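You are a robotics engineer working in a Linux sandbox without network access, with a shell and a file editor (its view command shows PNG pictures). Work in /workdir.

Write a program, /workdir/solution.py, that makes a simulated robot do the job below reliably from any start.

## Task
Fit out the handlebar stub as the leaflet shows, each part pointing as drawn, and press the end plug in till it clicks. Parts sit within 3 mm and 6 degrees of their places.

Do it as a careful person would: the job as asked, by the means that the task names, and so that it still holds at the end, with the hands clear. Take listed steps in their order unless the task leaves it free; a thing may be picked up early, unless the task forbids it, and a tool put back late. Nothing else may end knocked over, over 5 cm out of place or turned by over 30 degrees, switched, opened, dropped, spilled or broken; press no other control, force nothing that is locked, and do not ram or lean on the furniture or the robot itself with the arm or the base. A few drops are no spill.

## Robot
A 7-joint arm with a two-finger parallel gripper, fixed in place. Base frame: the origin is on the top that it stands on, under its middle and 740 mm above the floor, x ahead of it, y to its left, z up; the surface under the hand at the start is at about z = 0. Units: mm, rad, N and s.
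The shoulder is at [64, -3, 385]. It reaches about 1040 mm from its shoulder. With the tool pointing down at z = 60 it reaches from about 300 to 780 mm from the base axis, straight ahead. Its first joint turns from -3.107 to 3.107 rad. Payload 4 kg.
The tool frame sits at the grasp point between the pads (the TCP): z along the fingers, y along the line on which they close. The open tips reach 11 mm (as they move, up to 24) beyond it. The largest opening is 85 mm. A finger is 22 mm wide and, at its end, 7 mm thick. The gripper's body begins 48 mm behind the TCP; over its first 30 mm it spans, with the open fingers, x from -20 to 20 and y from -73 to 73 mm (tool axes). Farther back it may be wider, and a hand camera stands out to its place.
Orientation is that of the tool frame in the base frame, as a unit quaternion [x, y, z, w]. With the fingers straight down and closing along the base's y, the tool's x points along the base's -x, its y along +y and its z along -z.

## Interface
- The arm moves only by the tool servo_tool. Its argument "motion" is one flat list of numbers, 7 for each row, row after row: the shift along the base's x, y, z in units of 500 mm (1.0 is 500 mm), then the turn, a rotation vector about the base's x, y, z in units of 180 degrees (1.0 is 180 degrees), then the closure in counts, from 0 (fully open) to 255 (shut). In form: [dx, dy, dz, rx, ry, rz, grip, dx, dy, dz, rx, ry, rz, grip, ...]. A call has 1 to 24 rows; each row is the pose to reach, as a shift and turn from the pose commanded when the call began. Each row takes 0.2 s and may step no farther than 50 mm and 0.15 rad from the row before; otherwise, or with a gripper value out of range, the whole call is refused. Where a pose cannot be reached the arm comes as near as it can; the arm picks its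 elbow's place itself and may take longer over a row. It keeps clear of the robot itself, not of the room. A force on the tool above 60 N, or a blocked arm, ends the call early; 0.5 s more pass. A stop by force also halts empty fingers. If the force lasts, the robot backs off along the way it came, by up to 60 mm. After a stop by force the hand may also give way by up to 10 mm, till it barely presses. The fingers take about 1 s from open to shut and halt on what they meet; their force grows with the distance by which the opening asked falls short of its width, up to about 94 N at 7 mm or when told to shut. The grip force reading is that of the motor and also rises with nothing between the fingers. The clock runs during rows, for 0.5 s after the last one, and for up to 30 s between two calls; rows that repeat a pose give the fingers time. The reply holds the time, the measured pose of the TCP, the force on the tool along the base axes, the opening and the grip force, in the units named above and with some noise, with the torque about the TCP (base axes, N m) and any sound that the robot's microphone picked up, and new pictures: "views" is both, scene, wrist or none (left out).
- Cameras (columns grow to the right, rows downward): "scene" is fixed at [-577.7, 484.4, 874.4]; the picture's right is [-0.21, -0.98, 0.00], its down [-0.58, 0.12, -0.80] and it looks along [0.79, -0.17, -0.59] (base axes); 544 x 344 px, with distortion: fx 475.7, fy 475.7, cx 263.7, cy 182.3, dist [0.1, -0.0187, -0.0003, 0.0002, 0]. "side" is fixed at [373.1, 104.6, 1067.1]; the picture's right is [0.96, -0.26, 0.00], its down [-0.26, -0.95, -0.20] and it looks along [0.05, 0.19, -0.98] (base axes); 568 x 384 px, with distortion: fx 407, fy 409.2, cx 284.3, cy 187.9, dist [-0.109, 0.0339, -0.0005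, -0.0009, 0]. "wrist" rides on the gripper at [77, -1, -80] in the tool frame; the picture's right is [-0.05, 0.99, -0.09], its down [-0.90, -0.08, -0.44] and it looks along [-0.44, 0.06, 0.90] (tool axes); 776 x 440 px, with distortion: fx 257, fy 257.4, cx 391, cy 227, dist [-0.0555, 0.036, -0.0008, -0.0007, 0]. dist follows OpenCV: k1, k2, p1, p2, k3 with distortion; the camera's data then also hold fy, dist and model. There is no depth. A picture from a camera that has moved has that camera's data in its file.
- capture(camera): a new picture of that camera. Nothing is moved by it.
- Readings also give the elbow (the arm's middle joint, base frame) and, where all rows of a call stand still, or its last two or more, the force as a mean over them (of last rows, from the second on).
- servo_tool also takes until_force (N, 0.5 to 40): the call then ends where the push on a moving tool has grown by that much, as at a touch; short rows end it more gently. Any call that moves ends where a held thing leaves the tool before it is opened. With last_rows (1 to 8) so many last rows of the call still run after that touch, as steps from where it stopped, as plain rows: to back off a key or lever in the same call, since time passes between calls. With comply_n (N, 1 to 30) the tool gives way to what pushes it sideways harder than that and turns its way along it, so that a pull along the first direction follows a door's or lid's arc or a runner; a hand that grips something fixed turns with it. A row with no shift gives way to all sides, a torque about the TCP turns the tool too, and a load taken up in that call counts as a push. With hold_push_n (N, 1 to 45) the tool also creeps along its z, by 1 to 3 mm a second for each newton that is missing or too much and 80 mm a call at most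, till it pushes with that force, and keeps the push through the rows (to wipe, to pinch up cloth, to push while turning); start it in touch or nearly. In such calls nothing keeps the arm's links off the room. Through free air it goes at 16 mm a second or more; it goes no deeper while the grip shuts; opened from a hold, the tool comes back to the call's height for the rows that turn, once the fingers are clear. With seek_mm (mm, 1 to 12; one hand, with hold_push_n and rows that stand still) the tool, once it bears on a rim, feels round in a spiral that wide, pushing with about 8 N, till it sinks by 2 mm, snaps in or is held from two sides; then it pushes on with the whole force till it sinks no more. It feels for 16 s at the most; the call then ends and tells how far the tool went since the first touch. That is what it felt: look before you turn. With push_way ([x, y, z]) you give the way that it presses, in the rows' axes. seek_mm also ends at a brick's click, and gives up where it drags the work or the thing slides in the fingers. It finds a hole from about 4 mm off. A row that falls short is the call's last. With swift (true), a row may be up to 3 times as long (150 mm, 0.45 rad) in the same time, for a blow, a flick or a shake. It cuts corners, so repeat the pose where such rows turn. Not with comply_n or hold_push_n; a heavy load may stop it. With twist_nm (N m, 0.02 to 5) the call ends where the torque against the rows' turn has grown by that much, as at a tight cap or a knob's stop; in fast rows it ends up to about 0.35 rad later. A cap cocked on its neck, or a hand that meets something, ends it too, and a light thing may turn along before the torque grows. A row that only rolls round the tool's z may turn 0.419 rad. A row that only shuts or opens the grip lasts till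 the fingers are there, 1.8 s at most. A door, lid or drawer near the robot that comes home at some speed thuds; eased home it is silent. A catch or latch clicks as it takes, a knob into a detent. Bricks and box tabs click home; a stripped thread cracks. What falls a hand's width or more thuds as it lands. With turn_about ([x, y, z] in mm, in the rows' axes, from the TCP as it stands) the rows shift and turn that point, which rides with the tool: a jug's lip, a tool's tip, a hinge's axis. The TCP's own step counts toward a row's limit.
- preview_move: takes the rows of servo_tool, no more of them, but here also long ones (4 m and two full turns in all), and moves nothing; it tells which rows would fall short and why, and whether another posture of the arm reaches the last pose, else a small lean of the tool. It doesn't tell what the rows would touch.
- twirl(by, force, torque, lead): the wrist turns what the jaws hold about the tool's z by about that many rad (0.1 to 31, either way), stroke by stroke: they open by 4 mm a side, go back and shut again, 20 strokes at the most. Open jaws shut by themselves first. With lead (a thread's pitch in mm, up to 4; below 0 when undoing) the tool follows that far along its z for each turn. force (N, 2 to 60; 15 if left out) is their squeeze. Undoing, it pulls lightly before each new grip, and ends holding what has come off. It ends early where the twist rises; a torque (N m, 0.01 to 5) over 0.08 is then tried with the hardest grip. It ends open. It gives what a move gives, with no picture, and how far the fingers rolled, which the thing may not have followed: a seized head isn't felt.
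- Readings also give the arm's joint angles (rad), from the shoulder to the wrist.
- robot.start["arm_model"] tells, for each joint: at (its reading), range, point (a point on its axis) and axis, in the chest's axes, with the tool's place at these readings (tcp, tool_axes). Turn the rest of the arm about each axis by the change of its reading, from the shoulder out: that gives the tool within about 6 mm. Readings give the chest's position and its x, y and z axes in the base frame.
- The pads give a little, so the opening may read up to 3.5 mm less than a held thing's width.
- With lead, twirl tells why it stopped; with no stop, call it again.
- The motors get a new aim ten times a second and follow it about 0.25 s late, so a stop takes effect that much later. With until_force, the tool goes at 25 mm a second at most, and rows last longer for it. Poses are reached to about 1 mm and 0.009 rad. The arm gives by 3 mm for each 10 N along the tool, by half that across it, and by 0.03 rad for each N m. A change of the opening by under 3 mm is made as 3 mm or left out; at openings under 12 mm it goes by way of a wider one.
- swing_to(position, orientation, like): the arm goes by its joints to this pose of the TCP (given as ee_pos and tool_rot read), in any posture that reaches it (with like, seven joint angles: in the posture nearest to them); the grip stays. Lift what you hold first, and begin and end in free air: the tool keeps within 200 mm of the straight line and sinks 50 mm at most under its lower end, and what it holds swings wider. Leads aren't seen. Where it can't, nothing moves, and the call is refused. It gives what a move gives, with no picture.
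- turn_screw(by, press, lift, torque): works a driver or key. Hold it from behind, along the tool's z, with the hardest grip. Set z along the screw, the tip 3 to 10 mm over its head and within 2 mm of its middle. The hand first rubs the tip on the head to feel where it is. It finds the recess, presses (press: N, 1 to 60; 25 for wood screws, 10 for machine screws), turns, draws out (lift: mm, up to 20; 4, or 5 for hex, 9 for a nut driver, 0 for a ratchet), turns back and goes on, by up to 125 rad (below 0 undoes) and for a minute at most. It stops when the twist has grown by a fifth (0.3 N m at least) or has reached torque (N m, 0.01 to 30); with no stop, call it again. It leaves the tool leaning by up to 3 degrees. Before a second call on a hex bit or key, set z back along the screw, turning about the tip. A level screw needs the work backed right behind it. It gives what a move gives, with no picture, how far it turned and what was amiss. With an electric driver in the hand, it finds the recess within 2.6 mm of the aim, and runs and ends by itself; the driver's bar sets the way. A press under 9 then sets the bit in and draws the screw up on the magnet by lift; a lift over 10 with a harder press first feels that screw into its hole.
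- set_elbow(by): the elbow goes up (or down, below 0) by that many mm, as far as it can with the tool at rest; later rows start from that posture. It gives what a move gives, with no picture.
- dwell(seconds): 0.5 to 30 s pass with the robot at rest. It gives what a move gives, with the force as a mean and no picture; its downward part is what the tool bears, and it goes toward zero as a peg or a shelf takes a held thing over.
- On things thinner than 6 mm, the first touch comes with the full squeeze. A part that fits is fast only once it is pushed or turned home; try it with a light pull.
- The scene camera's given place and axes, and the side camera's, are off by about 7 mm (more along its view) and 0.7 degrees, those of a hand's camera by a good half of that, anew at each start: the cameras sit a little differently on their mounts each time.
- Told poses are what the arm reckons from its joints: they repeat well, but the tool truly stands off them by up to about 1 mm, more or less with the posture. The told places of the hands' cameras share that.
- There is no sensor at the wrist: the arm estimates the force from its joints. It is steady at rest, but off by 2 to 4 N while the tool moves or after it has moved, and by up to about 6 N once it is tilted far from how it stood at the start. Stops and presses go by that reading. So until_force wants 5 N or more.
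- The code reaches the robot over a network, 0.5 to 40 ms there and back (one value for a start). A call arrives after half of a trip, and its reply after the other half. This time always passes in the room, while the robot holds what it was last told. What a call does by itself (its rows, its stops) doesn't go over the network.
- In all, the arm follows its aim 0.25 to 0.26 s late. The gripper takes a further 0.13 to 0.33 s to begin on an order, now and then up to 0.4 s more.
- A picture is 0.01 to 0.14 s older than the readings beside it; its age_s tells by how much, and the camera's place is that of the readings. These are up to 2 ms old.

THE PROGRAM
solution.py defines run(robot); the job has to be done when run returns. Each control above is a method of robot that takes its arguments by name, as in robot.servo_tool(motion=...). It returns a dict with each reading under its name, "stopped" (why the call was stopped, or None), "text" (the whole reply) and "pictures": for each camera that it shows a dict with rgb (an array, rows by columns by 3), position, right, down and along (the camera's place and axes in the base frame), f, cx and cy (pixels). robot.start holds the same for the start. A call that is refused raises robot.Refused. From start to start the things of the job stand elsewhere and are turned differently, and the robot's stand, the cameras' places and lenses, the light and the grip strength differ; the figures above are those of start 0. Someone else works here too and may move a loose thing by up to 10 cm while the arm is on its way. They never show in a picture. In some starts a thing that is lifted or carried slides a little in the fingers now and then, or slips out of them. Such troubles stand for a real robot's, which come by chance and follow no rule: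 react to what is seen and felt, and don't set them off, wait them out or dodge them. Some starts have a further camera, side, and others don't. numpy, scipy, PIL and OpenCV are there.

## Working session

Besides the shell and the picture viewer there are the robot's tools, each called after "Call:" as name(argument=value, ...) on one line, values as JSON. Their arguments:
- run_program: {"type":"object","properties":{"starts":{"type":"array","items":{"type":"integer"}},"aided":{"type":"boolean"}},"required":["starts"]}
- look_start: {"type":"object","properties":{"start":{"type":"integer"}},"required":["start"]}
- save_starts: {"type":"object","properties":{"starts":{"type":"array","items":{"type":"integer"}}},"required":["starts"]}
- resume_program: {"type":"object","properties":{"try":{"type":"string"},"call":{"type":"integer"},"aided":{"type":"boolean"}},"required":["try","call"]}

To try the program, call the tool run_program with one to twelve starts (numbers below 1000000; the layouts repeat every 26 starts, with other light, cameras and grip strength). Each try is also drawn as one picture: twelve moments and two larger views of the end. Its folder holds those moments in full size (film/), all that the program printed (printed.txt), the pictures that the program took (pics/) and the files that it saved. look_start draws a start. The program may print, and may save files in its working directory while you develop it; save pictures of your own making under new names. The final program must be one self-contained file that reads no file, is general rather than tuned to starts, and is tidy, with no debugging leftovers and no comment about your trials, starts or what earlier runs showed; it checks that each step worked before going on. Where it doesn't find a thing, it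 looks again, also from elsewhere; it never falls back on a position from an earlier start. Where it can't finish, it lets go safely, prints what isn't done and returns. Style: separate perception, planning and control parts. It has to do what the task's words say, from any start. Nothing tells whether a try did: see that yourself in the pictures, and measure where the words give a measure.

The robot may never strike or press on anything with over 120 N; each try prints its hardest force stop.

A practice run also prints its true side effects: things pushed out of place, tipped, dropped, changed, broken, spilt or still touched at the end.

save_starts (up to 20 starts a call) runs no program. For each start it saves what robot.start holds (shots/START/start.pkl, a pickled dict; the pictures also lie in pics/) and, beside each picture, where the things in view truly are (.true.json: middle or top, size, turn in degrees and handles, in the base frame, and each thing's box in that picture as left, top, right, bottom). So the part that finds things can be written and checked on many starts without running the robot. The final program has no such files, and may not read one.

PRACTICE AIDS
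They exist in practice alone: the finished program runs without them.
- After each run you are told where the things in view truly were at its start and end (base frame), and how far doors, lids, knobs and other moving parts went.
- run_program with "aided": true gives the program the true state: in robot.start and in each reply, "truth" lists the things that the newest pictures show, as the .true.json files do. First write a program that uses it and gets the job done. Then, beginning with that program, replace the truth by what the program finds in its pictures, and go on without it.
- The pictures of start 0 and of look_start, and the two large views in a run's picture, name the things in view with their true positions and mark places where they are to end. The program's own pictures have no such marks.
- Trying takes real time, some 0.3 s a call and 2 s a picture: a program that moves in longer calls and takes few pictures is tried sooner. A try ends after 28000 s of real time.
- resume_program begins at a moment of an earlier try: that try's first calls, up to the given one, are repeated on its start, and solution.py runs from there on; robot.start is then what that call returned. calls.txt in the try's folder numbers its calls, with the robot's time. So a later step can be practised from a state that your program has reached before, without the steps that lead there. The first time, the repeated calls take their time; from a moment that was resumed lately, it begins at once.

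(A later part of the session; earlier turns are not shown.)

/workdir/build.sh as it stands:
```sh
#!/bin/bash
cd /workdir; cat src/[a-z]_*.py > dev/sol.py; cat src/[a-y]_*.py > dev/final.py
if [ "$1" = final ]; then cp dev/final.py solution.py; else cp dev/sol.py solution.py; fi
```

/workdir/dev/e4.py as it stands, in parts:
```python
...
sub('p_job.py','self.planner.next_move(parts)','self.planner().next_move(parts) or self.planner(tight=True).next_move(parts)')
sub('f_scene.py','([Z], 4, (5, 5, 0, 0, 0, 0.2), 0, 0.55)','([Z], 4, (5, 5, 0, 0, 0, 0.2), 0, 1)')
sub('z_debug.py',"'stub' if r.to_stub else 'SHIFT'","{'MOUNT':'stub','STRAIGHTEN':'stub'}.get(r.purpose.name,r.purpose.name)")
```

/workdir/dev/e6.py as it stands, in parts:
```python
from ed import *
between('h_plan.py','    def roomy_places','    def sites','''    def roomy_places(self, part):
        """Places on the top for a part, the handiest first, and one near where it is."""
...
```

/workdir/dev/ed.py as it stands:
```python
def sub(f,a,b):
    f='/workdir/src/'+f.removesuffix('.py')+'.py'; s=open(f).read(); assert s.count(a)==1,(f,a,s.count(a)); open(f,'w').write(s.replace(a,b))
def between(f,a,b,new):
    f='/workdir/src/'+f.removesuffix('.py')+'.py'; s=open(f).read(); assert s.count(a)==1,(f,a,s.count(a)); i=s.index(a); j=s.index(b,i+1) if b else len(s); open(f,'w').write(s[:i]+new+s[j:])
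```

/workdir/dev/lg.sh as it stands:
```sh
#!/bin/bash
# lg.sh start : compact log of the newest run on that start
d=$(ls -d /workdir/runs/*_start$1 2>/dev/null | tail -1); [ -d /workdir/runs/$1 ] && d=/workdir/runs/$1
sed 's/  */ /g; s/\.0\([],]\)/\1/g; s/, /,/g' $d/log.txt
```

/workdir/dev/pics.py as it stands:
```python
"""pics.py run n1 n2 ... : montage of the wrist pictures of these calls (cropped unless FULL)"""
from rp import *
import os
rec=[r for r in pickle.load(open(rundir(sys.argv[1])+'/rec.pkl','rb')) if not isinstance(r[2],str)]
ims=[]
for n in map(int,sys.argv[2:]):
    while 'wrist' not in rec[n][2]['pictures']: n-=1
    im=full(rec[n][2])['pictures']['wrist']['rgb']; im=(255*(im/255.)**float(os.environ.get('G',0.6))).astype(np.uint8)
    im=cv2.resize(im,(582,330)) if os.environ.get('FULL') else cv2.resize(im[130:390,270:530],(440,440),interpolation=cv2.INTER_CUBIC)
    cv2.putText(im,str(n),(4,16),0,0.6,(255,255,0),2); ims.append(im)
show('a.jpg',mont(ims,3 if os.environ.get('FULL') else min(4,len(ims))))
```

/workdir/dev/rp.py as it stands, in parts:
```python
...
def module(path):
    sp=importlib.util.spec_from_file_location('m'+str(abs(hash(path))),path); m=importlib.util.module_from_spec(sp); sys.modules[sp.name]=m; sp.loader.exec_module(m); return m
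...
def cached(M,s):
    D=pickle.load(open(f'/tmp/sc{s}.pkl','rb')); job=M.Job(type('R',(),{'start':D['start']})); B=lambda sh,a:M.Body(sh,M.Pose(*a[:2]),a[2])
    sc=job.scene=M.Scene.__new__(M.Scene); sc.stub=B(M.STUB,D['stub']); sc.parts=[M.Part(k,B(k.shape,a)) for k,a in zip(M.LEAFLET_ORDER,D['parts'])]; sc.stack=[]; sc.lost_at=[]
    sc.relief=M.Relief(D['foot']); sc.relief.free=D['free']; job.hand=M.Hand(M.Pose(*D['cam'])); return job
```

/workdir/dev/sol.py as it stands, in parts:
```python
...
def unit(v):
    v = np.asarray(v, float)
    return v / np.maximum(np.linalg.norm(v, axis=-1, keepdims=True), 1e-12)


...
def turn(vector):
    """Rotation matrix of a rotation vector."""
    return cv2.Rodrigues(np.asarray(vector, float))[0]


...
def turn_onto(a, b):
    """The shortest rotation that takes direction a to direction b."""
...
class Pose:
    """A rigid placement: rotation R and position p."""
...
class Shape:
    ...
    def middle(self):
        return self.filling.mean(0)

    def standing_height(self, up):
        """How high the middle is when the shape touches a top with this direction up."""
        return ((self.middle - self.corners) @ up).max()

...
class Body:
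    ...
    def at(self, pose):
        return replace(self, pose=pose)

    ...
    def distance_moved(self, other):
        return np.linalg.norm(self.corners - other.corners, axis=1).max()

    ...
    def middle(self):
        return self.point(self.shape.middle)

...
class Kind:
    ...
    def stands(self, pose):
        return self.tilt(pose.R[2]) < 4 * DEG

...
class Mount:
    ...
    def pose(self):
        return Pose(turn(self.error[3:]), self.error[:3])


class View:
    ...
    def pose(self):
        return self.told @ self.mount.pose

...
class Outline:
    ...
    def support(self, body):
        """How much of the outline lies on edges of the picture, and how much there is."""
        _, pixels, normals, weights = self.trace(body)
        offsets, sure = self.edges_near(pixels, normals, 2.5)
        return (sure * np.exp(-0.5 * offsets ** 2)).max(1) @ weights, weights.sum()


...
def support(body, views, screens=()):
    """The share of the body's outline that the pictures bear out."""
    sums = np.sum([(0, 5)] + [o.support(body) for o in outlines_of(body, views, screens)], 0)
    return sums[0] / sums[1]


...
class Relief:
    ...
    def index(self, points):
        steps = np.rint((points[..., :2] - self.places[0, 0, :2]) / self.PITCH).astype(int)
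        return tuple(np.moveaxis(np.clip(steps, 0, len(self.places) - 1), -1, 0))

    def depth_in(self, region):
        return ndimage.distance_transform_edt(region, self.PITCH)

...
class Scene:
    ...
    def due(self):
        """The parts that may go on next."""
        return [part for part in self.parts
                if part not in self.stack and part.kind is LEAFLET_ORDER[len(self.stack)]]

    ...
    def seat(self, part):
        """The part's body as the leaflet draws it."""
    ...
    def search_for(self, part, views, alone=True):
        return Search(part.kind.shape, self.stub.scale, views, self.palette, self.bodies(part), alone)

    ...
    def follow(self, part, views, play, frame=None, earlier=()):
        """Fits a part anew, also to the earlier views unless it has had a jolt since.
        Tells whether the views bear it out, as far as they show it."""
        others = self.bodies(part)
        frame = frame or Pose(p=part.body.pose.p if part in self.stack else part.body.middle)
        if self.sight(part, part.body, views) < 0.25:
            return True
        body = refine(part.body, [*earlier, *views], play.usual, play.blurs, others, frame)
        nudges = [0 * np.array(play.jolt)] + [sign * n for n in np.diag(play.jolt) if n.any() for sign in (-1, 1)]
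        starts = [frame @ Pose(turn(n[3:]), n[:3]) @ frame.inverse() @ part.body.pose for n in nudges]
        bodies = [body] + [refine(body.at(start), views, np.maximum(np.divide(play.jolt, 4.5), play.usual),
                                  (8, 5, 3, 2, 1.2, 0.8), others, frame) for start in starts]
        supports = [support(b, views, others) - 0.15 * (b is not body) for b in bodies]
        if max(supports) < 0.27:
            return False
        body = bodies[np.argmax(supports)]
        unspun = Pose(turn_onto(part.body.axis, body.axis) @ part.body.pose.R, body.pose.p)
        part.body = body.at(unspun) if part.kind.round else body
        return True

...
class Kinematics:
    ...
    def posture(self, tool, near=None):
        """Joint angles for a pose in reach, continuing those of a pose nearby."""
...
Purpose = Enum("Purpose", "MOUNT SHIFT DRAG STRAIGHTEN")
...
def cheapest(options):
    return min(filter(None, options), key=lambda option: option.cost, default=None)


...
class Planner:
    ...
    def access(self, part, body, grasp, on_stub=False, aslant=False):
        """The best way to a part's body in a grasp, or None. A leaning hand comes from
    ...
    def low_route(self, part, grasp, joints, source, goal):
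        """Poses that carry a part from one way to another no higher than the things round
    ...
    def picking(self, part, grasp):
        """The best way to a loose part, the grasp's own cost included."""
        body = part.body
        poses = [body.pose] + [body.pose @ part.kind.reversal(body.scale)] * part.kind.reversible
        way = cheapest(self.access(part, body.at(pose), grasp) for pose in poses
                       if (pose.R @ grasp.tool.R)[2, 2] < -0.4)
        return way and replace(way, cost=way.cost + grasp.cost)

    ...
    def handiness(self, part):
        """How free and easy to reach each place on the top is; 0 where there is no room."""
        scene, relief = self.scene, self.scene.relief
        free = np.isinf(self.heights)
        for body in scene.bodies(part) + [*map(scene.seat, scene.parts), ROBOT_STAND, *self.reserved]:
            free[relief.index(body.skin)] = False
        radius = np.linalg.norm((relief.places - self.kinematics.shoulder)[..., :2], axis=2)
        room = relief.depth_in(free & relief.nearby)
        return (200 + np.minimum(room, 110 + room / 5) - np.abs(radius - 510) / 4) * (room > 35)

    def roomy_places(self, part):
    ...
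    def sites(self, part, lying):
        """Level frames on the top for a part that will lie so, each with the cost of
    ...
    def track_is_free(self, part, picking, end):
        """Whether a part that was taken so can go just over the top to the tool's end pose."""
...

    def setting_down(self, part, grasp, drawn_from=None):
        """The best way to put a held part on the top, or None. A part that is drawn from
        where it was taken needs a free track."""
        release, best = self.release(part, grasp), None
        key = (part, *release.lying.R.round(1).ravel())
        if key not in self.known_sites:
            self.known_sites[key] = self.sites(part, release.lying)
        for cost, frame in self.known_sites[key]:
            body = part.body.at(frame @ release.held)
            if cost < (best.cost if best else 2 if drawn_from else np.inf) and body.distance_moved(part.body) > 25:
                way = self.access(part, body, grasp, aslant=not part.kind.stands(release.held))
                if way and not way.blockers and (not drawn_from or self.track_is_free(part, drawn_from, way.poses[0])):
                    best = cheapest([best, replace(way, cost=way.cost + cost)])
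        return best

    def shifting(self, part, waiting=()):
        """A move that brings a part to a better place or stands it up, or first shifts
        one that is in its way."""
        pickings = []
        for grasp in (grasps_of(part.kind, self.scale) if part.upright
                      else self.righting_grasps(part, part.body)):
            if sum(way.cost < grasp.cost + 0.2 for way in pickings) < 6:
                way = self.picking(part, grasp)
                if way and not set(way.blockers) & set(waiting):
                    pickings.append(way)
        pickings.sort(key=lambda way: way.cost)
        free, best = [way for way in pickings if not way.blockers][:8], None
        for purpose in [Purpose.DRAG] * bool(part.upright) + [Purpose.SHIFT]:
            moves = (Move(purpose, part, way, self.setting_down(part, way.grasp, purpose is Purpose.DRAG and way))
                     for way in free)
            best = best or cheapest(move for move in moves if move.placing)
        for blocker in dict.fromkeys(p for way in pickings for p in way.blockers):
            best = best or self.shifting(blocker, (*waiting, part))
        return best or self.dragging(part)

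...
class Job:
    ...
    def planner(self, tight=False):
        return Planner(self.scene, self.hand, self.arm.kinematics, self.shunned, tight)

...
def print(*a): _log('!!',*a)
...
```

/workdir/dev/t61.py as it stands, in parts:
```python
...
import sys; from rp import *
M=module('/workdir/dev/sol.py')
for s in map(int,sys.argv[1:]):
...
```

```bash
cd /workdir && dev/lg.sh 51 | awk '/PLAN rubber/{f=1} /PLAN bar/{f=0} f{print}' | grep -v "swing\|1r \[0,0,0\]\|follow top" | cut -c1-150 | sed -n '6,100p'
```

```text
 #236 598s servo 10r [-0,0.1,-39.7] 10 -> [310.4,153.5,108.5] F [-0,-2,-1] w 15.6 0.1 
 #238 600s servo 1r [-0,-0.1,0.3] 10 -> [310.1,153.6,108.5] F [-0,-2,-0] w 15.6 0.1 
 #239 602s servo 3r [0,0,0] -> [310,153.3,109.5] F [-1,-2,0] w 4.8 88.4 
 follow hand rubber grip d [-0.5,-2.8,-0.1] rot [0.8,0.8,-0.8] sup 0.17>0.71 | err [-1,2.1,-0.8] yaw 0.0 tilt 1/1
 route (26,[318,326,332,334,334,334,334,334,334,334]) 0.0s
 #241 608s servo 24r [2.1,17,217.4] -> [312.4,170.7,326.5] F [-1,-2,-1] w 4.8 88.4 
 #242 613s servo 24r [5.7,45.3,7.1] -> [317.8,215.3,333.1] F [0,-2,2] w 4.8 88.2 
 #243 619s servo 24r [5.7,45.3,0] -> [323.6,261.6,333.4] F [-1,-2,-1] w 4.8 88.1 
 #244 622s servo 14r [4.2,34,0] -> [328,294.8,333.3] F [-1,-3,-1] w 4.8 88.2 
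 #245 623s servo 1r [0,0,-4.1] -> [328.1,294.8,329.7] F [-1,-2,-1] w 4.8 88.2 
 follow hand rubber grip d [0.3,-0.8,-0.4] rot [0.4,1.1,-0.4] sup 0.49>0.61 | err [0.3,-1.9,-0.3] yaw 0.0 tilt 3/2
 tube [0.22,-0.21,0.03]
 #247 625s servo 3r [-0.4,2.9,-16.9] -> [327.8,297.3,312.5] F [-0,-2,-1] w 4.8 87.7 
 follow hand rubber grip d [0.1,-0.2,-0.3] rot [0.1,1.1,-0] sup 0.61>0.65 | err [0.6,-3.1,-0.6] yaw 0.0 tilt 1/1
 tube [0.14,0.02,-0]
 #249 627s servo 3r [-0.5,2,-1.4] -> [327.4,299.1,311.5] F [-0,-3,-1] w 4.8 88.6 
 rim 307.2 end [326.9,299.5,223.7]
 #250 630s servo 15r [0,0,-11.5] 9 -> [326.7,300.2,308.2] F [0,-2,0] w 4.8 88.5 touch 
 #251 632s servo 12r [0.2,-0.7,-8.5] 9 -> [326.8,300.1,308.2] F [-0,-2,-1] w 4.8 88.2 touch 
 #252 649s servo 3r [0,0,0] 9 4 -> [326.9,300.9,309.1] F [0,-5,7] w 4.3 87.9 [0.2,0.7,1.2]
 follow hand rubber grip d [3.4,-0.9,-2] rot [0.4,2.4,-0.3] sup 0.38>0.67 | err [0.9,-3.4,-1] yaw 0.0 tilt 2/1
!! Step 5,rubber grip: it didn't go onto the tube.
 #254 652s servo 5r [0,0.1,68.1] -> [326.6,301.2,374.3] F [-0,-3,-1] w 4.3 87.4 
 #255 652s servo 1r [0.3,-0.2,2.9] -> [326.3,301.6,377.3] F [0,-3,-2] w 4.3 87.7 
 #257 656s servo 6r [0,0,-48] -> [321.8,301.8,330.3] F [0,-1,-0] w 4.3 87.4 
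 follow hand rubber grip d [0.1,2,0] rot [-0.9,0.6,1.2] sup 0.32>0.60 | err [2.2,-2.4,0] yaw 0.0 tilt 2/3
 tube [0.23,-0.17,0.04]
 #259 658s servo 3r [0.3,1.3,-17.4] -> [321.9,302.6,312.5] F [1,-1,-2] w 4.3 87.9 
 follow hand rubber grip d [0.6,0.5,0] rot [-0.1,0.5,0.2] sup 0.56>0.65 | err [1.8,-2.8,-1] yaw 0.0 tilt 1/3
 tube [0.14,0.06,-0]
 #261 660s servo 2r [-0.4,0.7,-0.7] -> [321.1,303.9,312.6] F [1,-1,-1] w 4.3 87.9 
 rim 308.0 end [321.3,303.4,224.5]
 #262 664s servo 15r [0,0,-11.5] 9 -> [321.3,303.2,300.8] F [-0,-2,2] w 4.3 87.5 
 follow hand rubber grip d [-0.7,0.2,0.9] rot [-0,-0.5,-0] sup 0.64>0.70 | err [2,-3.4,-0.8] yaw 0.0 tilt 1/4
 #264 666s servo 19r [0,0,-73] 12 -> [322.1,303.3,300] F [1,-2,0] w 4.3 87.5 touch 
 #265 667s servo 19r [-0.8,0.1,-72.5] 12 -> [322,303.2,300] F [1,-2,-1] w 4.3 87.8 touch 
 follow hand rubber grip d [0,-0.6,-0.3] rot [0.2,-0,-0.2] sup 0.60>0.69 | err [2,-3.6,-0.4] yaw 0.0 tilt 1/4
 #267 669s servo 2r [0.1,-1.1,0.2] -> [321.9,302.3,300.3] F [1,-2,-1] w 4.3 87.8 
 #268 671s servo 8r [0,0,-5] -> [322.3,301.3,300.1] F [3,-5,8] w 3.6 86.6 
 #269 674s servo 8r [0,0,-7] -> [323.9,300.9,298.9] F [4,-5,22] w 4.0 86.8 
 #270 675s servo 18r [0,0,-71.4] 12 -> [322.4,300.8,298.6] F [1,-3,-1] w 3.6 87.0 touch 
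 #271 676s servo 19r [1.5,0.1,-71.1] 12 -> [322.4,300.7,298.6] F [2,-4,-1] w 3.6 86.9 touch 
 follow hand rubber grip d [1.9,1,-2.1] rot [-0.3,2.1,0.5] sup 0.48>0.67 | err [2.1,-2.3,-0.2] yaw 0.0 tilt 2/3
 #273 678s servo 3r [-0.8,1.9,-0.3] -> [321.2,301.4,298.6] F [2,-8,-0] w 3.6 87.2 
 #274 680s servo 8r [0,0,-5] -> [322,301.7,298.6] F [2,-8,11] w 3.6 86.9 
 #275 682s servo 8r [0,0,-7] -> [323.8,301.8,298.1] F [3,-8,27] w 3.6 86.5 
 #276 683s servo 18r [0,0,-70.6] 12 -> [324.1,301.3,297.4] F [-0,-4,-2] w 3.6 86.3 touch 
 #277 685s servo 18r [-0.3,0.5,-69.9] 12 -> [324.2,301.2,297.3] F [0,-3,-2] w 3.6 87.1 touch 
 follow hand rubber grip d [2,-2.4,-3] rot [0.9,1.9,-1.2] sup 0.30>0.69 | err [1.1,-1.9,1] yaw 0.0 tilt 2/2
 #279 687s servo 3r [-1.9,1.5,-0.2] -> [322.5,301.7,297.3] F [0,-8,-2] w 3.6 86.4 
 #280 689s servo 8r [0,0,-5] -> [324.4,300.4,295.9] F [2,-8,6] w 4.0 86.9 
 #281 691s servo 8r [0,0,-7] -> [324.9,300.7,294.4] F [4,-7,18] w 4.0 86.9 
 #282 692s servo 17r [0,0,-66.9] 12 -> [324.7,301.2,293.9] F [-0,-3,-1] w 3.6 86.5 touch 
 #283 693s servo 17r [0.2,-0.5,-66.4] 12 -> [324.9,301.1,293.9] F [-0,-2,-1] w 3.6 86.9 touch 
 follow hand rubber grip d [2.7,-2.6,-1.9] rot [0.9,1.5,-1.2] sup 0.19>0.69 | err [1.4,-2.5,-0.3] yaw 0.0 tilt 2/2
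 #285 696s servo 3r [-2,0.6,-0] -> [322.9,301.2,293.8] F [1,-3,-1] w 3.6 87.0 
 #286 698s servo 8r [0,0,-5] -> [323,300.5,288.9] F [0,-5,-1] w 3.6 86.6 
 #287 700s servo 8r [0,0,-7] -> [323.6,300,285] F [-0,-7,6] w 3.6 86.5 
!! Step 5,rubber grip: it stuck on the tube.
 #288 702s servo 7r [0,0,93] -> [323,301.8,375.2] F [0,-2,-1] w 3.6 86.7 
 #289 702s servo 1r [0.6,-1.8,2.8] -> [323.9,299.2,377.4] F [1,-2,-1] w 3.6 86.9 
 set_down [[6,-12,104] w6 lean 57 open 15 n2 c0.40 at [565,276,-2] tilt 0]
 follow hand rubber grip d [0.6,2.9,0.5] rot [-1,-0,1.5] sup 0.29>0.84 | err [2.5,-1.3,0.3] yaw 0.0 tilt 2/3
 #292 712s servo 10r [0.2,0.4,-218.8] -> [555.5,296.2,158.7] F [1,-1,-2] w 3.6 86.5 
 #293 715s servo 12r [0,0,-47] 10 -> [555.9,296.4,112] F [1,-0,-1] w 3.6 87.0 
 #294 717s servo 10r [0,0,-4] 6 -> [556,296.6,111.7] F [2,-1,1] w 3.6 86.7 touch 
 #295 720s servo 10r [0.1,-0.7,-3.1] 6 -> [556,295.9,111.8] F [2,-0,5] w 3.6 86.9 
 #296 722s servo 3r [0,0,0] -> [555.8,295.8,112.1] F [2,-0,0] w 16.1 0.2 
 #297 726s servo 18r [-0.2,-0.1,266.8] -> [556.1,295.4,375.5] F [2,0,-2] w 16.1 0.1 
 #298 726s servo 1r [-0.3,0.4,3.1] -> [555.1,295.8,378.6] F [2,0,-1] w 16.1 0.1 
PLAN rubber grip stub [[-1,-12,101] w6 lean 45 open 15 n2 c0.20 at [565,276,-2] tilt 0] [[-1,-12,101] w6 lean 45 open 15 n2 c1.30 at [319,282,113] til
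 #300 732s servo 3r [0,0,0] -> [563.3,291.1,377.8] F [2,-1,-2] w 16.1 0.7 
 #301 733s servo 4r [0,0,-69] -> [562.4,291.4,308.3] F [2,-1,1] w 16.1 0.3 
 #303 736s servo 5r [0.5,1.1,-100] -> [563.6,292.2,208.7] F [1,-1,0] w 16.1 0.1 
 #305 741s servo 16r [0.3,-0.1,-60.1] 10 -> [564.2,292.3,148.4] F [1,-0,-0] w 16.1 0.1 
 #307 744s servo 10r [0.1,-0.1,-39.8] 10 -> [564.2,292.7,109] F [1,-0,-1] w 16.1 0.1 
 #309 747s servo 3r [0,0,0] -> [564.1,292.4,108.9] F [1,-0,-0] w 4.8 88.2 
 follow hand rubber grip d [-0.4,-0.7,-0.4] rot [0.1,1.1,-0.1] sup 0.59>0.79 | err [1.6,-0.3,-0.6] yaw 0.0 tilt 1/0
 route (26,[191,205,219,265,266,330,330,330,330,330]) 0.0s
 #311 754s servo 24r [-75.7,0.9,119.5] -> [487.8,293.6,228.1] F [2,-1,-0] w 4.8 87.9 
 #312 759s servo 24r [-89.7,0.9,101.6] -> [398.5,294.2,329.7] F [1,-3,-2] w 4.8 88.1 
 #313 762s servo 15r [-70.8,0.7,0] -> [328,295.2,329.7] F [0,-2,-0] w 4.8 88.0 
 #314 763s servo 1r [0,0,-0.1] -> [328.1,295,329.6] F [0,-2,-0] w 4.8 88.4 
 follow hand rubber grip d [0,-0.6,0.6] rot [0.2,0.6,-0.2] sup 0.55>0.61 | err [1.3,-2.3,-1.3] yaw 0.0 tilt 2/0
 tube [0.33,-0.14,0.02]
 #316 765s servo 3r [-0.4,3.5,-17.5] -> [327.4,298.5,312.2] F [0,-1,-1] w 4.8 88.0 
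 follow hand rubber grip d [0.1,0,0] rot [-0,0.7,0] sup 0.65>0.66 | err [0.7,-2.9,-0.6] yaw 0.0 tilt 1/1
 tube [0.23,0.04,-0]
 #318 768s servo 2r [-0.4,1.4,-1.1] -> [327.8,299.5,310.9] F [0,-2,-1] w 4.8 88.3 
 rim 306.9 end [327,299.4,223.4]
 #319 770s servo 15r [0,0,-11.5] 9 -> [327,300.3,307] F [-0,-3,-1] w 4.8 88.1 touch 
 #320 772s servo 11r [-0,-0.9,-7.6] 9 -> [327.1,299.9,307.1] F [-0,-2,-1] w 4.8 88.2 touch 
 #321 790s servo 3r [0,0,0] 9 4 -> [325.6,297.8,310.5] F [2,-4,7] w 3.6 87.3 [-1.3,-2.2,3.4]
 follow hand rubber grip d [4.1,2.6,-1.1] rot [-1.2,2.3,1.3] sup 0.26>0.66 | err [1.4,-2.7,-0.4] yaw 0.0 tilt 3/2
!! Step 5,rubber grip: it didn't go onto the tube.
```

```bash
cd /workdir && dev/lg.sh 51 | awk '/#321 /{f=1} /PLAN lock/{f=0} f{print}' | grep -v "swing\|1r \[0,0,0\]\|follow top\|tube \[" | cut -c1-150 | sed -n '4,50p'; cd dev; python pics.py 51 248 253 263 334
```

```text
 #323 792s servo 5r [-0.2,0.1,66.4] -> [323.5,299.5,373.1] F [1,-2,-2] w 3.6 87.5 
 #324 793s servo 1r [1.9,-1.6,3.8] -> [325.2,297.1,377.2] F [-0,-2,-2] w 3.6 87.3 
 #326 796s servo 5r [0,0,-48] -> [322.5,301.7,329.9] F [0,-2,-2] w 3.6 87.6 
 follow hand rubber grip d [0.4,0.6,-0.4] rot [-0.3,0.7,0.4] sup 0.58>0.63 | err [1.4,-2.8,0.1] yaw 0.0 tilt 1/2
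 #328 798s servo 2r [0.1,0.6,-17.2] -> [322.6,302,313.1] F [0,-2,-2] w 3.6 87.0 
 follow hand rubber grip d [-0,0.2,0.6] rot [-0.1,0.4,0.1] sup 0.64>0.67 | err [1.9,-2.9,-0.8] yaw 0.0 tilt 0/3
 #330 800s servo 2r [-0.6,1.2,-0.8] -> [321.7,304,312.8] F [0,-2,-2] w 3.6 87.2 
 rim 308.3 end [322,303.8,224.8]
 #331 802s servo 15r [0,0,-11.5] 9 -> [321.8,304.2,308.5] F [0,-2,-1] w 3.6 87.9 touch 
 #332 804s servo 12r [0.2,-0.4,-7.7] 9 -> [321.8,303.8,308.5] F [-1,-2,-1] w 3.6 87.4 touch 
 #333 812s servo 3r [0,0,0] 9 4 -> [325.9,305.5,302.7] F [-1,-4,-1] w 3.6 87.8 stopped in row 3: it sank and bears again,or is held from two sides; th
 follow hand rubber grip d [-2.2,-3.2,2.4] rot [1.2,-1.5,-1.3] sup 0.21>0.68 | err [2.8,-4.1,-1.2] yaw 0.0 tilt 2/5
 #335 814s servo 19r [0,0,-74.9] 12 -> [326.2,305.5,302.6] F [-0,-4,0] w 3.6 87.4 touch 
 #336 815s servo 19r [-0.3,0,-74.8] 12 -> [326.4,305.4,302.5] F [-1,-4,0] w 3.6 87.0 touch 
 follow hand rubber grip d [0.2,-0.3,-0.3] rot [0.1,0.1,-0.2] sup 0.66>0.68 | err [1.9,-4.1,-0.3] yaw 0.0 tilt 3/5
 #338 818s servo 4r [-2.3,-2.4,0.6] -> [323.8,303,303.2] F [-0,-3,-1] w 3.6 86.5 
 #339 820s servo 8r [0,0,-5] -> [324.6,301.7,301.9] F [1,-5,6] w 4.0 87.3 
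 #340 822s servo 8r [0,0,-7] -> [326.3,302.4,300.2] F [4,-6,19] w 4.0 86.8 
 #341 823s servo 19r [0,0,-72.1] 12 -> [326,302.3,300.2] F [-1,-3,-0] w 3.6 86.7 touch 
 #342 824s servo 19r [0.3,0.1,-72.1] 12 -> [326.3,302.1,300.1] F [-1,-3,-0] w 3.6 87.1 touch 
 follow hand rubber grip d [2.3,-2.3,-2.2] rot [0.9,1.6,-1.1] sup 0.31>0.69 | err [1.7,-3,-0.6] yaw 0.0 tilt 2/3
 #344 826s servo 3r [-2.2,-0.1,0.2] -> [324.4,301.8,300.4] F [-1,-5,-1] w 3.6 87.0 
 #345 828s servo 8r [0,0,-5] -> [326,300.1,298.8] F [2,-7,6] w 4.0 86.4 
 #346 831s servo 8r [0,0,-7] -> [326.6,300.7,297.5] F [3,-6,19] w 4.0 87.0 
 #347 832s servo 18r [0,0,-68.9] 12 -> [325.9,300.7,297.3] F [-0,-4,-0] w 4.0 87.0 touch 
 #348 833s servo 18r [0.7,0,-68.7] 12 -> [325,300.7,297.5] F [-1,-4,0] w 3.6 86.9 touch 
 follow hand rubber grip d [1.8,0.2,-1.3] rot [0.1,1.1,-0.1] sup 0.54>0.66 | err [2.3,-2.5,-0.7] yaw 0.0 tilt 1/2
 #350 835s servo 2r [-1.7,0.5,0.1] -> [323.1,300.9,297.6] F [1,-7,-1] w 3.6 86.5 
 #351 837s servo 8r [0,0,-5] -> [323.2,302.6,292] F [1,-3,-1] w 0.0 71.6 stopped in row 8: the held thing left the tool; the commanded pose is now the
!! Step 5,rubber grip: it slipped out of the fingers.
 #352 838s servo 3r [0,0,0] -> [323.1,302.8,292.3] F [2,-2,-1] w 14.8 0.1 
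 #353 840s servo 6r [-0.1,0.2,86.3] -> [322.8,303.1,378.3] F [1,-2,-0] w 14.8 0.2 
 #354 842s servo 3r [0,0,0] -> [322.9,303.1,378.1] F [1,-2,-0] w 85.2 0.0 
 follow stub gear shifter d [-0,-0,0] rot [0,0,-0.2] sup 0.41>0.42 off 0.1 0.0 merit 0.49 | err [0.1,1,-1.9] yaw -0.3 tilt 0/0
 follow stub brake lever d [-0,-0,0] rot [0.1,0.1,-0.1] sup 0.48>0.48 off -0.0 -0.5 merit 0.53 | err [-0.4,0.4,-2.3] yaw 0.1 tilt 1/2
 follow stub bell d [-0,0,0] rot [-0,0,-0.1] sup 0.57>0.57 off 0.0 0.3 merit 0.52 | err [-0,1,-1.7] yaw 1.0 tilt 0/2
 follow stub rubber grip d [0.1,-0,0] rot [0.1,0.1,-0] sup 0.61>0.61 off 0.0 0.0 merit 0.65 | err [-0.7,0.3,-3.2] yaw 0.0 tilt 0/0
```

View /workdir/v/a.jpg

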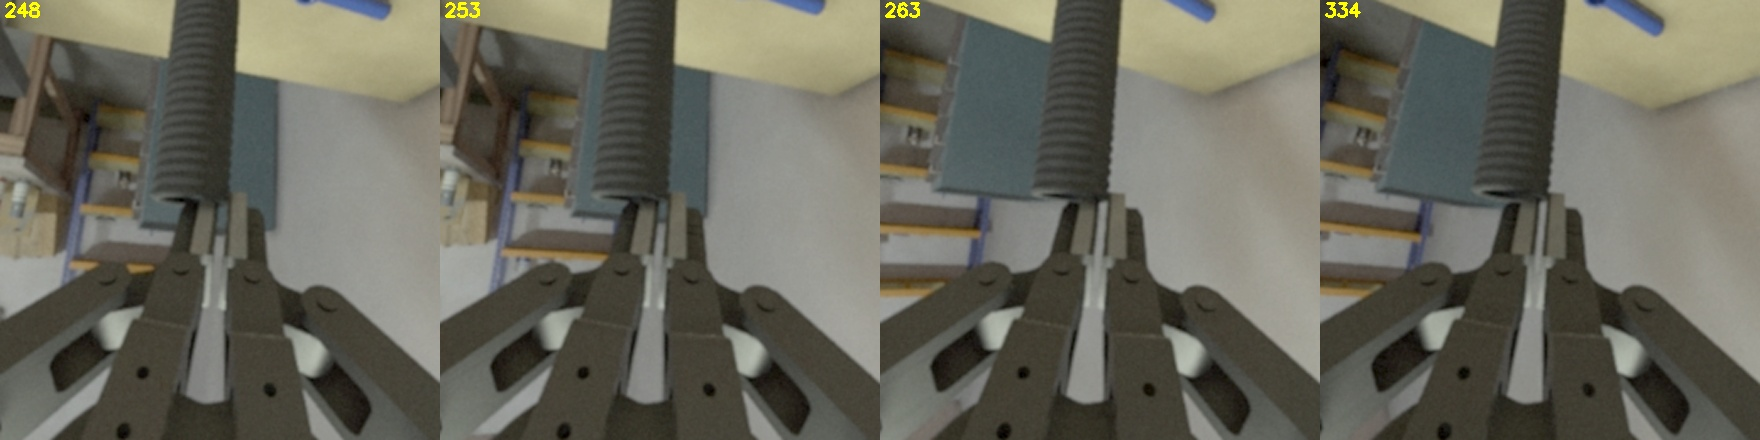

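```bash
cd /workdir && cp -r src dev/src_old5 && cp dev/sol.py dev/sol_old5.py && python - <<'E'
import sys; sys.path.insert(0,'/workdir/dev')
from ed import *
sub('f_scene.py','''        supports = [support(b, views, others) - 0.15 * (b is not body) for b in bodies]
''','''        shares = list(map(self.search_for(part, views, alone=False).colour_share, bodies))
        bodies = [b for b, share in zip(bodies, shares) if share > shares[0] - 0.25]
        supports = [support(b, views, others) - 0.15 * (b is not body) for b in bodies]
''')
sub('h_plan.py','''        """How free and easy to reach each place on the top is; 0 where there is no room."""''',
'''        """How free, how easy to reach and how far from the top's edges each place on it is;
        0 where there is no room."""''')
sub('h_plan.py','''        room = relief.depth_in(free & relief.nearby)
        return (200 + np.minimum(room, 110 + room / 5) - np.abs(radius - 510) / 4) * (room > 35)
''','''        room, inland = relief.depth_in(free & relief.nearby), relief.depth_in(relief.top)
        return (200 + np.minimum(room, 110) + inland / 4 - np.abs(radius - 510) / 4) * (room > 35)
''')
between('h_plan.py','    def setting_down(','    def shifting(','''    def carrying_cost(self, part, picking, placing):
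        """Grows with the height from which a part could fall between two ways."""
        joints = self.kinematics.posture(picking.poses[0], self.kinematics.posture(picking.poses[-1]))
        route = self.low_route(part, picking.grasp, joints, picking, placing) or placing.poses
        return max(0, max(pose.p[2] for pose in route) - placing.poses[0].p[2] - 100) / 300

    def setting_down(self, part, grasp, picking=None, drawn=False):
        """The best way to put a held part on the top, or None. A part that is drawn from
        where it was picked needs a free track."""
        release, best = self.release(part, grasp), None
        key = (part, *release.lying.R.round(1).ravel())
        if key not in self.known_sites:
            self.known_sites[key] = self.sites(part, release.lying)
        for cost, frame in self.known_sites[key]:
            body = part.body.at(frame @ release.held)
            if cost < (best.cost if best else 2 if drawn else np.inf) and body.distance_moved(part.body) > 25:
                way = self.access(part, body, grasp, aslant=not part.kind.stands(release.held))
                if way and not way.blockers and (not drawn or self.track_is_free(part, picking, way.poses[0])):
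                    cost += self.carrying_cost(part, picking, way) if picking and not drawn else 0
                    best = cheapest([best, replace(way, cost=way.cost + cost)])
        return best

''')
sub('h_plan.py','''self.setting_down(part, way.grasp, purpose is Purpose.DRAG and way))''','''self.setting_down(part, way.grasp, way, purpose is Purpose.DRAG))''')
E
cat dev/ed.py; ./build.sh; grep -n -A3 "def setting_down\|def shifting" src/h_plan.py | head -20
cd dev; cat > t64.py <<'E'
"""shift plans for fallen parts: old vs new"""
import sys,time; from rp import *
M=module(sys.argv[1]); rng=np.random.default_rng(1); out=[]
for s in (0,2,5,8,11,14,17,22):
    try: job=cached(M,s)
    except FileNotFoundError: continue
    sc=job.scene; K=job.arm.kinematics; inland=sc.relief.depth_in(sc.relief.top)
    for step in range(8):
        part=sc.due[0]
        if step in (1,2,4,6,7) and rng.random()<0.6:
            up=M.unit(np.array(part.kind.fallen[rng.integers(len(part.kind.fallen))],float)); R=M.turn(M.Z*rng.uniform(0,6.28))@M.turn_onto(up,M.Z); sh=part.kind.shape; k=sc.stub.scale
            mid=np.append(part.body.middle[:2],sc.level+0.3+sh.standing_height(R[2])*k); part.body=part.body.at(M.Pose(R,mid-R@sh.middle*k))
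            t=time.process_time(); P=job.planner(); mv=P.shifting(part); t=time.process_time()-t
            if mv and mv.purpose.name=='SHIFT':
                j=K.posture(mv.picking.poses[0],K.posture(mv.picking.poses[-1])); r=P.low_route(mv.part,mv.picking.grasp,j,mv.picking,mv.placing)
                out.append(f"{s}{mv.part.kind.name[-4:]} c{mv.cost:.1f} h{r and round(max(p.p[2] for p in r))} d{np.hypot(*(mv.placing.body.middle-mv.part.body.middle)[:2]):.0f} in{inland[sc.relief.index(mv.placing.body.middle)]:.0f} {t:.0f}s")
            else: out.append(f"{s}{part.kind.name[-4:]} {mv and mv.purpose.name}")
        sc.stack.append(part); part.body=sc.seat(part)
print('\n'.join(out))
E
(timeout 560 python t64.py sol_old5.py > /tmp/a.txt 2>&1 & timeout 560 python t64.py sol.py > /tmp/b.txt 2>&1; wait); paste /tmp/a.txt /tmp/b.txt
```

```text
def sub(f,a,b):
    f='/workdir/src/'+f.removesuffix('.py')+'.py'; s=open(f).read(); assert s.count(a)==1,(f,a,s.count(a)); open(f,'w').write(s.replace(a,b))
def between(f,a,b,new):
    f='/workdir/src/'+f.removesuffix('.py')+'.py'; s=open(f).read(); assert s.count(a)==1,(f,a,s.count(a)); i=s.index(a); j=s.index(b,i+1) if b else len(s); open(f,'w').write(s[:i]+new+s[j:])
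530:    def setting_down(self, part, grasp, picking=None, drawn=False):
531-        """The best way to put a held part on the top, or None. A part that is drawn from
532-        where it was picked needs a free track."""
533-        release, best = self.release(part, grasp), None
--
546:    def shifting(self, part, waiting=()):
547-        """A move that brings a part to a better place or stands it up, or first shifts
548-        one that is in its way."""
549-        pickings = []
0ever c1.3 h98 d82 in127 8s	0ever c1.4 h98 d3 in108 10s
0grip DRAG	0grip DRAG
0plug c1.8 h115 d173 in149 8s	0plug c1.5 h80 d168 in148 10s
2ever c1.7 hNone d168 in192 6s	2ever c2.6 h201 d36 in307 7s
2bell c4.0 h143 d449 in187 16s	2bell c3.7 h79 d126 in282 16s
2grip c1.3 hNone d372 in187 7s	2grip c1.4 h261 d413 in276 7s
2 end c0.5 h166 d32 in215 7s	2 end c0.7 h136 d204 in276 7s
2plug c0.6 hNone d381 in89 3s	2plug c0.6 h153 d256 in302 5s
5ever c1.8 h253 d332 in180 14s	5ever c2.3 h180 d71 in90 15s
5plug c0.9 h307 d315 in180 4s	5plug c1.5 h133 d302 in140 6s
8bell c0.2 h101 d368 in102 5s	8bell c0.4 h101 d363 in108 8s
11bell c-0.4 h73 d97 in179 8s	11bell c-0.3 h73 d110 in264 9s
11grip c0.4 h104 d313 in179 4s	11grip c0.9 h95 d67 in98 6s
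11plug c0.7 h173 d193 in179 2s	11plug c0.8 h174 d143 in264 6s
14bell c3.1 h282 d208 in253 13s	14bell c3.0 h89 d125 in288 19s
14grip None	14grip None
17ever c1.7 h152 d239 in144 15s	17ever c2.0 h152 d207 in192 15s
17bell c2.8 h84 d328 in150 7s	17bell c3.0 h84 d287 in180 9s
17plug c6.5 h73 d123 in148 10s	17plug c6.5 h73 d148 in241 13s
22ever c1.4 h300 d12 in168 8s	22ever c1.5 h300 d62 in217 9s
22grip c0.7 h203 d359 in144 5s	22grip c1.1 h226 d386 in231 7s
```

Call:
run_program(starts=[52,53,54,55], aided=true)

```text
start 52: the program ran to its end; ended at 1161 s after 472 calls; force stops 0; side effects: none; picture: runs/063_start52/film.png
truly, at the start (base frame, mm): gear shifter middle [436.0, 219.0, 7.0], turned 64.0 degrees; brake lever middle [479.0, 441.0, 50.0], turned -68.0 degrees; brass bell middle [288.0, 412.0, 19.0], turned -139.0 degrees; lock ring middle [657.0, 321.0, 5.0], turned -64.0 degrees; rubber grip middle [143.0, 333.0, 45.0], turned 31.0 degrees; lock ring middle [538.0, 163.0, 5.0], turned 38.0 degrees; blue bar end middle [617.0, 238.0, 11.0], turned 12.0 degrees; end plug middle [382.0, 394.0, 11.0], turned -112.0 degrees; brass thumb nut middle [83.0, 282.0, 110.0], turned 6.0 degrees; clamping flange middle [83.0, 282.0, 97.0], turned 6.0 degrees; felt wheel middle [83.0, 282.0, 83.0], turned 6.0 degrees; worn wheel middle [83.0, 282.0, 65.0], turned 6.0 degrees; arbor shaft middle [83.0, 282.0, 62.0], turned 6.0 degrees; arbor leaflet middle [-68.0, 587.0, 136.0], turned 6.0 degrees; scrap tray middle [-51.0, 390.0, 13.0], turned -15.0 degrees
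truly, at the end (base frame, mm): gear shifter middle [344.0, 318.0, 28.0], turned 4.0 degrees; brake lever middle [391.0, 322.0, 84.0], turned 4.0 degrees; brass bell middle [372.0, 308.0, 68.0], turned 5.0 degrees; lock ring middle [371.0, 321.0, 166.0], turned 69.0 degrees; rubber grip middle [371.0, 320.0, 116.0], turned -170.0 degrees; lock ring middle [371.0, 320.0, 66.0], turned -171.0 degrees; blue bar end middle [414.0, 325.0, 182.0], turned 6.0 degrees; end plug middle [371.0, 320.0, 193.0], turned 119.0 degrees; brass thumb nut middle [83.0, 282.0, 110.0], turned 6.0 degrees; clamping flange middle [83.0, 282.0, 97.0], turned 6.0 degrees; felt wheel middle [83.0, 282.0, 83.0], turned 6.0 degrees; worn wheel middle [83.0, 282.0, 65.0], turned 6.0 degrees; handlebar leaflet middle [461.0, 635.0, 136.0], turned 5.0 degrees; arbor shaft middle [83.0, 282.0, 62.0], turned 6.0 degrees

start 53: the program ran to its end; ended at 1114 s after 437 calls; force stops 0; side effects: none; picture: runs/063_start53/film.png
truly, at the start (base frame, mm): gear shifter middle [663.0, 272.0, 1.0], turned -134.0 degrees; brake lever middle [784.0, 69.0, 48.0], turned 149.0 degrees; brass bell middle [806.0, 301.0, 14.0], turned -118.0 degrees; lock ring middle [891.0, 297.0, -1.0], turned 90.0 degrees; rubber grip middle [366.0, 122.0, 43.0], turned -175.0 degrees; lock ring middle [453.0, 122.0, -1.0], turned 29.0 degrees; blue bar end middle [636.0, 105.0, 6.0], turned 135.0 degrees; end plug middle [591.0, 349.0, 5.0], turned -20.0 degrees; brass thumb nut middle [256.0, 223.0, 107.0], turned 1.0 degrees; clamping flange middle [256.0, 223.0, 93.0], turned 1.0 degrees; felt wheel middle [256.0, 223.0, 80.0], turned 1.0 degrees; worn wheel middle [256.0, 223.0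, 61.0], turned 1.0 degrees; arbor shaft middle [256.0, 223.0, 58.0], turned 1.0 degrees
truly, at the end (base frame, mm): gear shifter middle [517.0, 240.0, 24.0], turned 1.0 degrees; brake lever middle [567.0, 241.0, 85.0], turned 1.0 degrees; brass bell middle [545.0, 228.0, 68.0], turned -1.0 degrees; lock ring middle [546.0, 241.0, 174.0], turned -163.0 degrees; rubber grip middle [546.0, 241.0, 120.0], turned 5.0 degrees; lock ring middle [546.0, 241.0, 65.0], turned -137.0 degrees; blue bar end middle [593.0, 242.0, 191.0], turned 2.0 degrees; end plug middle [546.0, 241.0, 203.0], turned 12.0 degrees; brass thumb nut middle [256.0, 223.0, 107.0], turned 1.0 degrees; clamping flange middle [256.0, 223.0, 93.0], turned 1.0 degrees; felt wheel middle [256.0, 223.0, 80.0], turned 1.0 degrees; worn wheel middle [256.0, 223.0, 61.0], turned 1.0 degrees; arbor shaft middle [256.0, 223.0, 58.0], turned 1.0 degrees; handlebar leaflet middle [655.0, 546.0, 118.0], turned 1.0 degrees

start 54: the program ran to its end; ended at 3228 s after 1211 calls; force stops 0; side effects: stub grip was dropped, not set down; picture: runs/063_start54/film.png
truly, at the start (base frame, mm): gear shifter middle [580.0, 274.0, -2.0], turned -47.0 degrees; brake lever middle [352.0, 162.0, 46.0], turned 43.0 degrees; brass bell middle [717.0, 334.0, 12.0], turned -171.0 degrees; lock ring middle [670.0, 104.0, -4.0], turned 131.0 degrees; rubber grip middle [336.0, 372.0, 41.0], turned -132.0 degrees; lock ring middle [496.0, 321.0, -4.0], turned -14.0 degrees; blue bar end middle [525.0, 144.0, 3.0], turned 110.0 degrees; end plug middle [246.0, 208.0, 3.0], turned -142.0 degrees; brass thumb nut middle [111.0, 275.0, 107.0], turned 4.0 degrees; clamping flange middle [111.0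, 275.0, 93.0], turned 4.0 degrees; felt wheel middle [111.0, 275.0, 79.0], turned 4.0 degrees; worn wheel middle [111.0, 275.0, 60.0], turned 4.0 degrees; arbor leaflet middle [-29.0, 586.0, 134.0], turned 4.0 degrees; arbor shaft middle [111.0, 275.0, 57.0], turned 4.0 degrees; scrap tray middle [-24.0, 364.0, 4.0], turned -2.0 degrees; new wheel middle [-49.0, 254.0, 0.0], turned -9.0 degrees
truly, at the end (base frame, mm): gear shifter middle [370.0, 302.0, 22.0], turned 3.0 degrees; brake lever middle [423.0, 304.0, 84.0], turned 1.0 degrees; brass bell middle [401.0, 290.0, 67.0], turned 3.0 degrees; lock ring middle [400.0, 304.0, 65.0], turned 48.0 degrees; rubber grip middle [471.0, 423.0, 41.0], turned 94.0 degrees; lock ring middle [496.0, 321.0, -4.0], turned -14.0 degrees; blue bar end middle [400.0, 85.0, 3.0], turned -179.0 degrees; end plug middle [246.0, 208.0, 3.0], turned -142.0 degrees; handlebar leaflet middle [583.0, 604.0, 134.0], turned -2.0 degrees; brass thumb nut middle [111.0, 275.0, 107.0], turned 3.0 degrees; clamping flange middle [111.0, 275.0, 93.0], turned 3.0 degrees; felt wheel middle [111.0, 275.0, 79.0], turned 3.0 degrees

start 55: the program ran to its end; ended at 1714 s after 646 calls; force stops 0; side effects: none; picture: runs/063_start55/film.png
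truly, at the start (base frame, mm): gear shifter middle [772.0, 362.0, 2.0], turned -46.0 degrees; brake lever middle [410.0, 378.0, 51.0], turned -71.0 degrees; brass bell middle [584.0, 287.0, 16.0], turned 109.0 degrees; lock ring middle [408.0, 149.0, 0.0], turned -72.0 degrees; rubber grip middle [323.0, 273.0, 46.0], turned -124.0 degrees; lock ring middle [545.0, 207.0, 0.0], turned 40.0 degrees; blue bar end middle [623.0, 56.0, 7.0], turned 157.0 degrees; end plug middle [467.0, 348.0, 7.0], turned 11.0 degrees; brass thumb nut middle [164.0, 243.0, 108.0], turned 2.0 degrees; clamping flange middle [164.0, 243.0, 95.0], turned 2.0 degrees; felt wheel middle [164.0, 243.0, 81.0], turned 2.0 degrees; handlebar leaflet middle [570.0, 555.0, 125.0], turned 4.0 degrees; worn wheel middle [164.0, 243.0, 62.0], turned 2.0 degrees; arbor shaft middle [164.0, 243.0, 59.0], turned 2.0 degrees
truly, at the end (base frame, mm): gear shifter middle [423.0, 263.0, 26.0], turned 2.0 degrees; brake lever middle [476.0, 265.0, 90.0], turned 2.0 degrees; brass bell middle [454.0, 250.0, 72.0], turned 2.0 degrees; lock ring middle [453.0, 264.0, 69.0], turned -118.0 degrees; rubber grip middle [453.0, 264.0, 126.0], turned -86.0 degrees; lock ring middle [453.0, 264.0, 183.0], turned 47.0 degrees; blue bar end middle [502.0, 267.0, 200.0], turned 3.0 degrees; end plug middle [454.0, 264.0, 213.0], turned 88.0 degrees; brass thumb nut middle [164.0, 243.0, 108.0], turned 2.0 degrees; clamping flange middle [164.0, 243.0, 95.0], turned 2.0 degrees; felt wheel middle [164.0, 243.0, 81.0], turned 2.0 degrees; worn wheel middle [164.0, 243.0, 62.0], turned 2.0 degrees; arbor shaft middle [164.0, 243.0, 59.0], turned 2.0 degrees; handlebar leaflet middle [570.0, 555.0, 125.0], turned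 4.0 degrees
```

```bash
cd /workdir && python dev/sm.py 063_
```

```text
063_start52 shifter:25, lever:-10, bell:-15, ring:45, thud, !slipped out, ring:45, grip:tip, !doesn't stay, grip:0, !didn't go, grip:tip, !doesn't stay, grip:0, ring:0, end:0, plug:5, snap, !All parts are, MB 531 cpu 134 | shifter 0.1/-0.9(0.8)/0.46 lever 0.1/-2.0(-0.2)/0.41 bell -0.0/-0.6(0.1)/0.63 ring 0.1/-0.0/0.73 grip 0.0/-0.0/0.66 end 0.3/0.2(-0.0)/0.53 plug 0.3/-0.0/0.69
063_start53 shifter DRAG 0, shifter:25, lever:-10, bell:30, ring:45, grip:tip, ring>35, ring:0, end:0, plug:0, STRAIGHTEN, bell:30, snap, !All parts are, MB 498 cpu 133 | shifter 0.1/0.4(0.9)/0.59 lever 0.1/-1.2(-0.7)/0.57 bell 0.0/-2.7(-0.2)/0.60 ring 0.2/0.0/0.69 grip 0.0/0.0/0.68 end 1.4/0.2(-0.3)/0.69 plug 1.1/0.0/0.77
063_start54 shifter:45, lever:-10, thud, !slipped out, STRAIGHTEN, shifter:45, lever>tip, lever:-10, !slid in, bell DRAG 5, bell:45, !slipped out, bell:45, !slipped out, bell:30, ring:45, grip:tip, REF, thud, !slipped out, grip>tip, thud, !slipped out, grip>tip, thud, !slipped out, thud, grip>tip, grip:0, thud, !slipped out, STRAIGHTEN, bell:30, grip>tip, grip:0, thud, !slipped out, grip>tip, grip:0, !isn't in, thud, !slipped out, thud, grip>tip, thud, !slipped out, grip>tip, grip:0, thud, !slipped out, grip>tip, grip:0, !slipped out, STRAIGHTEN, lever:-10, STRAIGHTEN, lever:-10, grip>tip, !things aren't where, grip>tip | shifter 0.1/-0.6(0.1)/0.53 lever -0.0/-2.6(0.1)/0.61 bell 0.1/-0.3(0.4)/0.65 ring 0.1/-0.0/0.61
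063_start55 grip DRAG 0, shifter DRAG 25, shifter:25, !things aren't where, shifter:25, !things aren't where, shifter DRAG 0, shifter:25, lever:5, bell DRAG 0, bell:45, !slipped out, end DRAG 0, bell DRAG tip, bell>tip, !slid in, bell:30, ring:45, grip:tip, ring:0, end:0, plug:0, !isn't in, plug:0, snap, !All parts are, MB 555 cpu 273 | shifter 0.0/0.2(0.3)/0.59 lever 0.2/-0.4(-0.3)/0.57 bell 0.2/-0.1(-0.0)/0.61 ring 0.5/0.0/0.67 grip 0.0/0.0/0.73 end 1.4/1.1(0.2)/0.64 plug 0.5/-0.0/0.79
```

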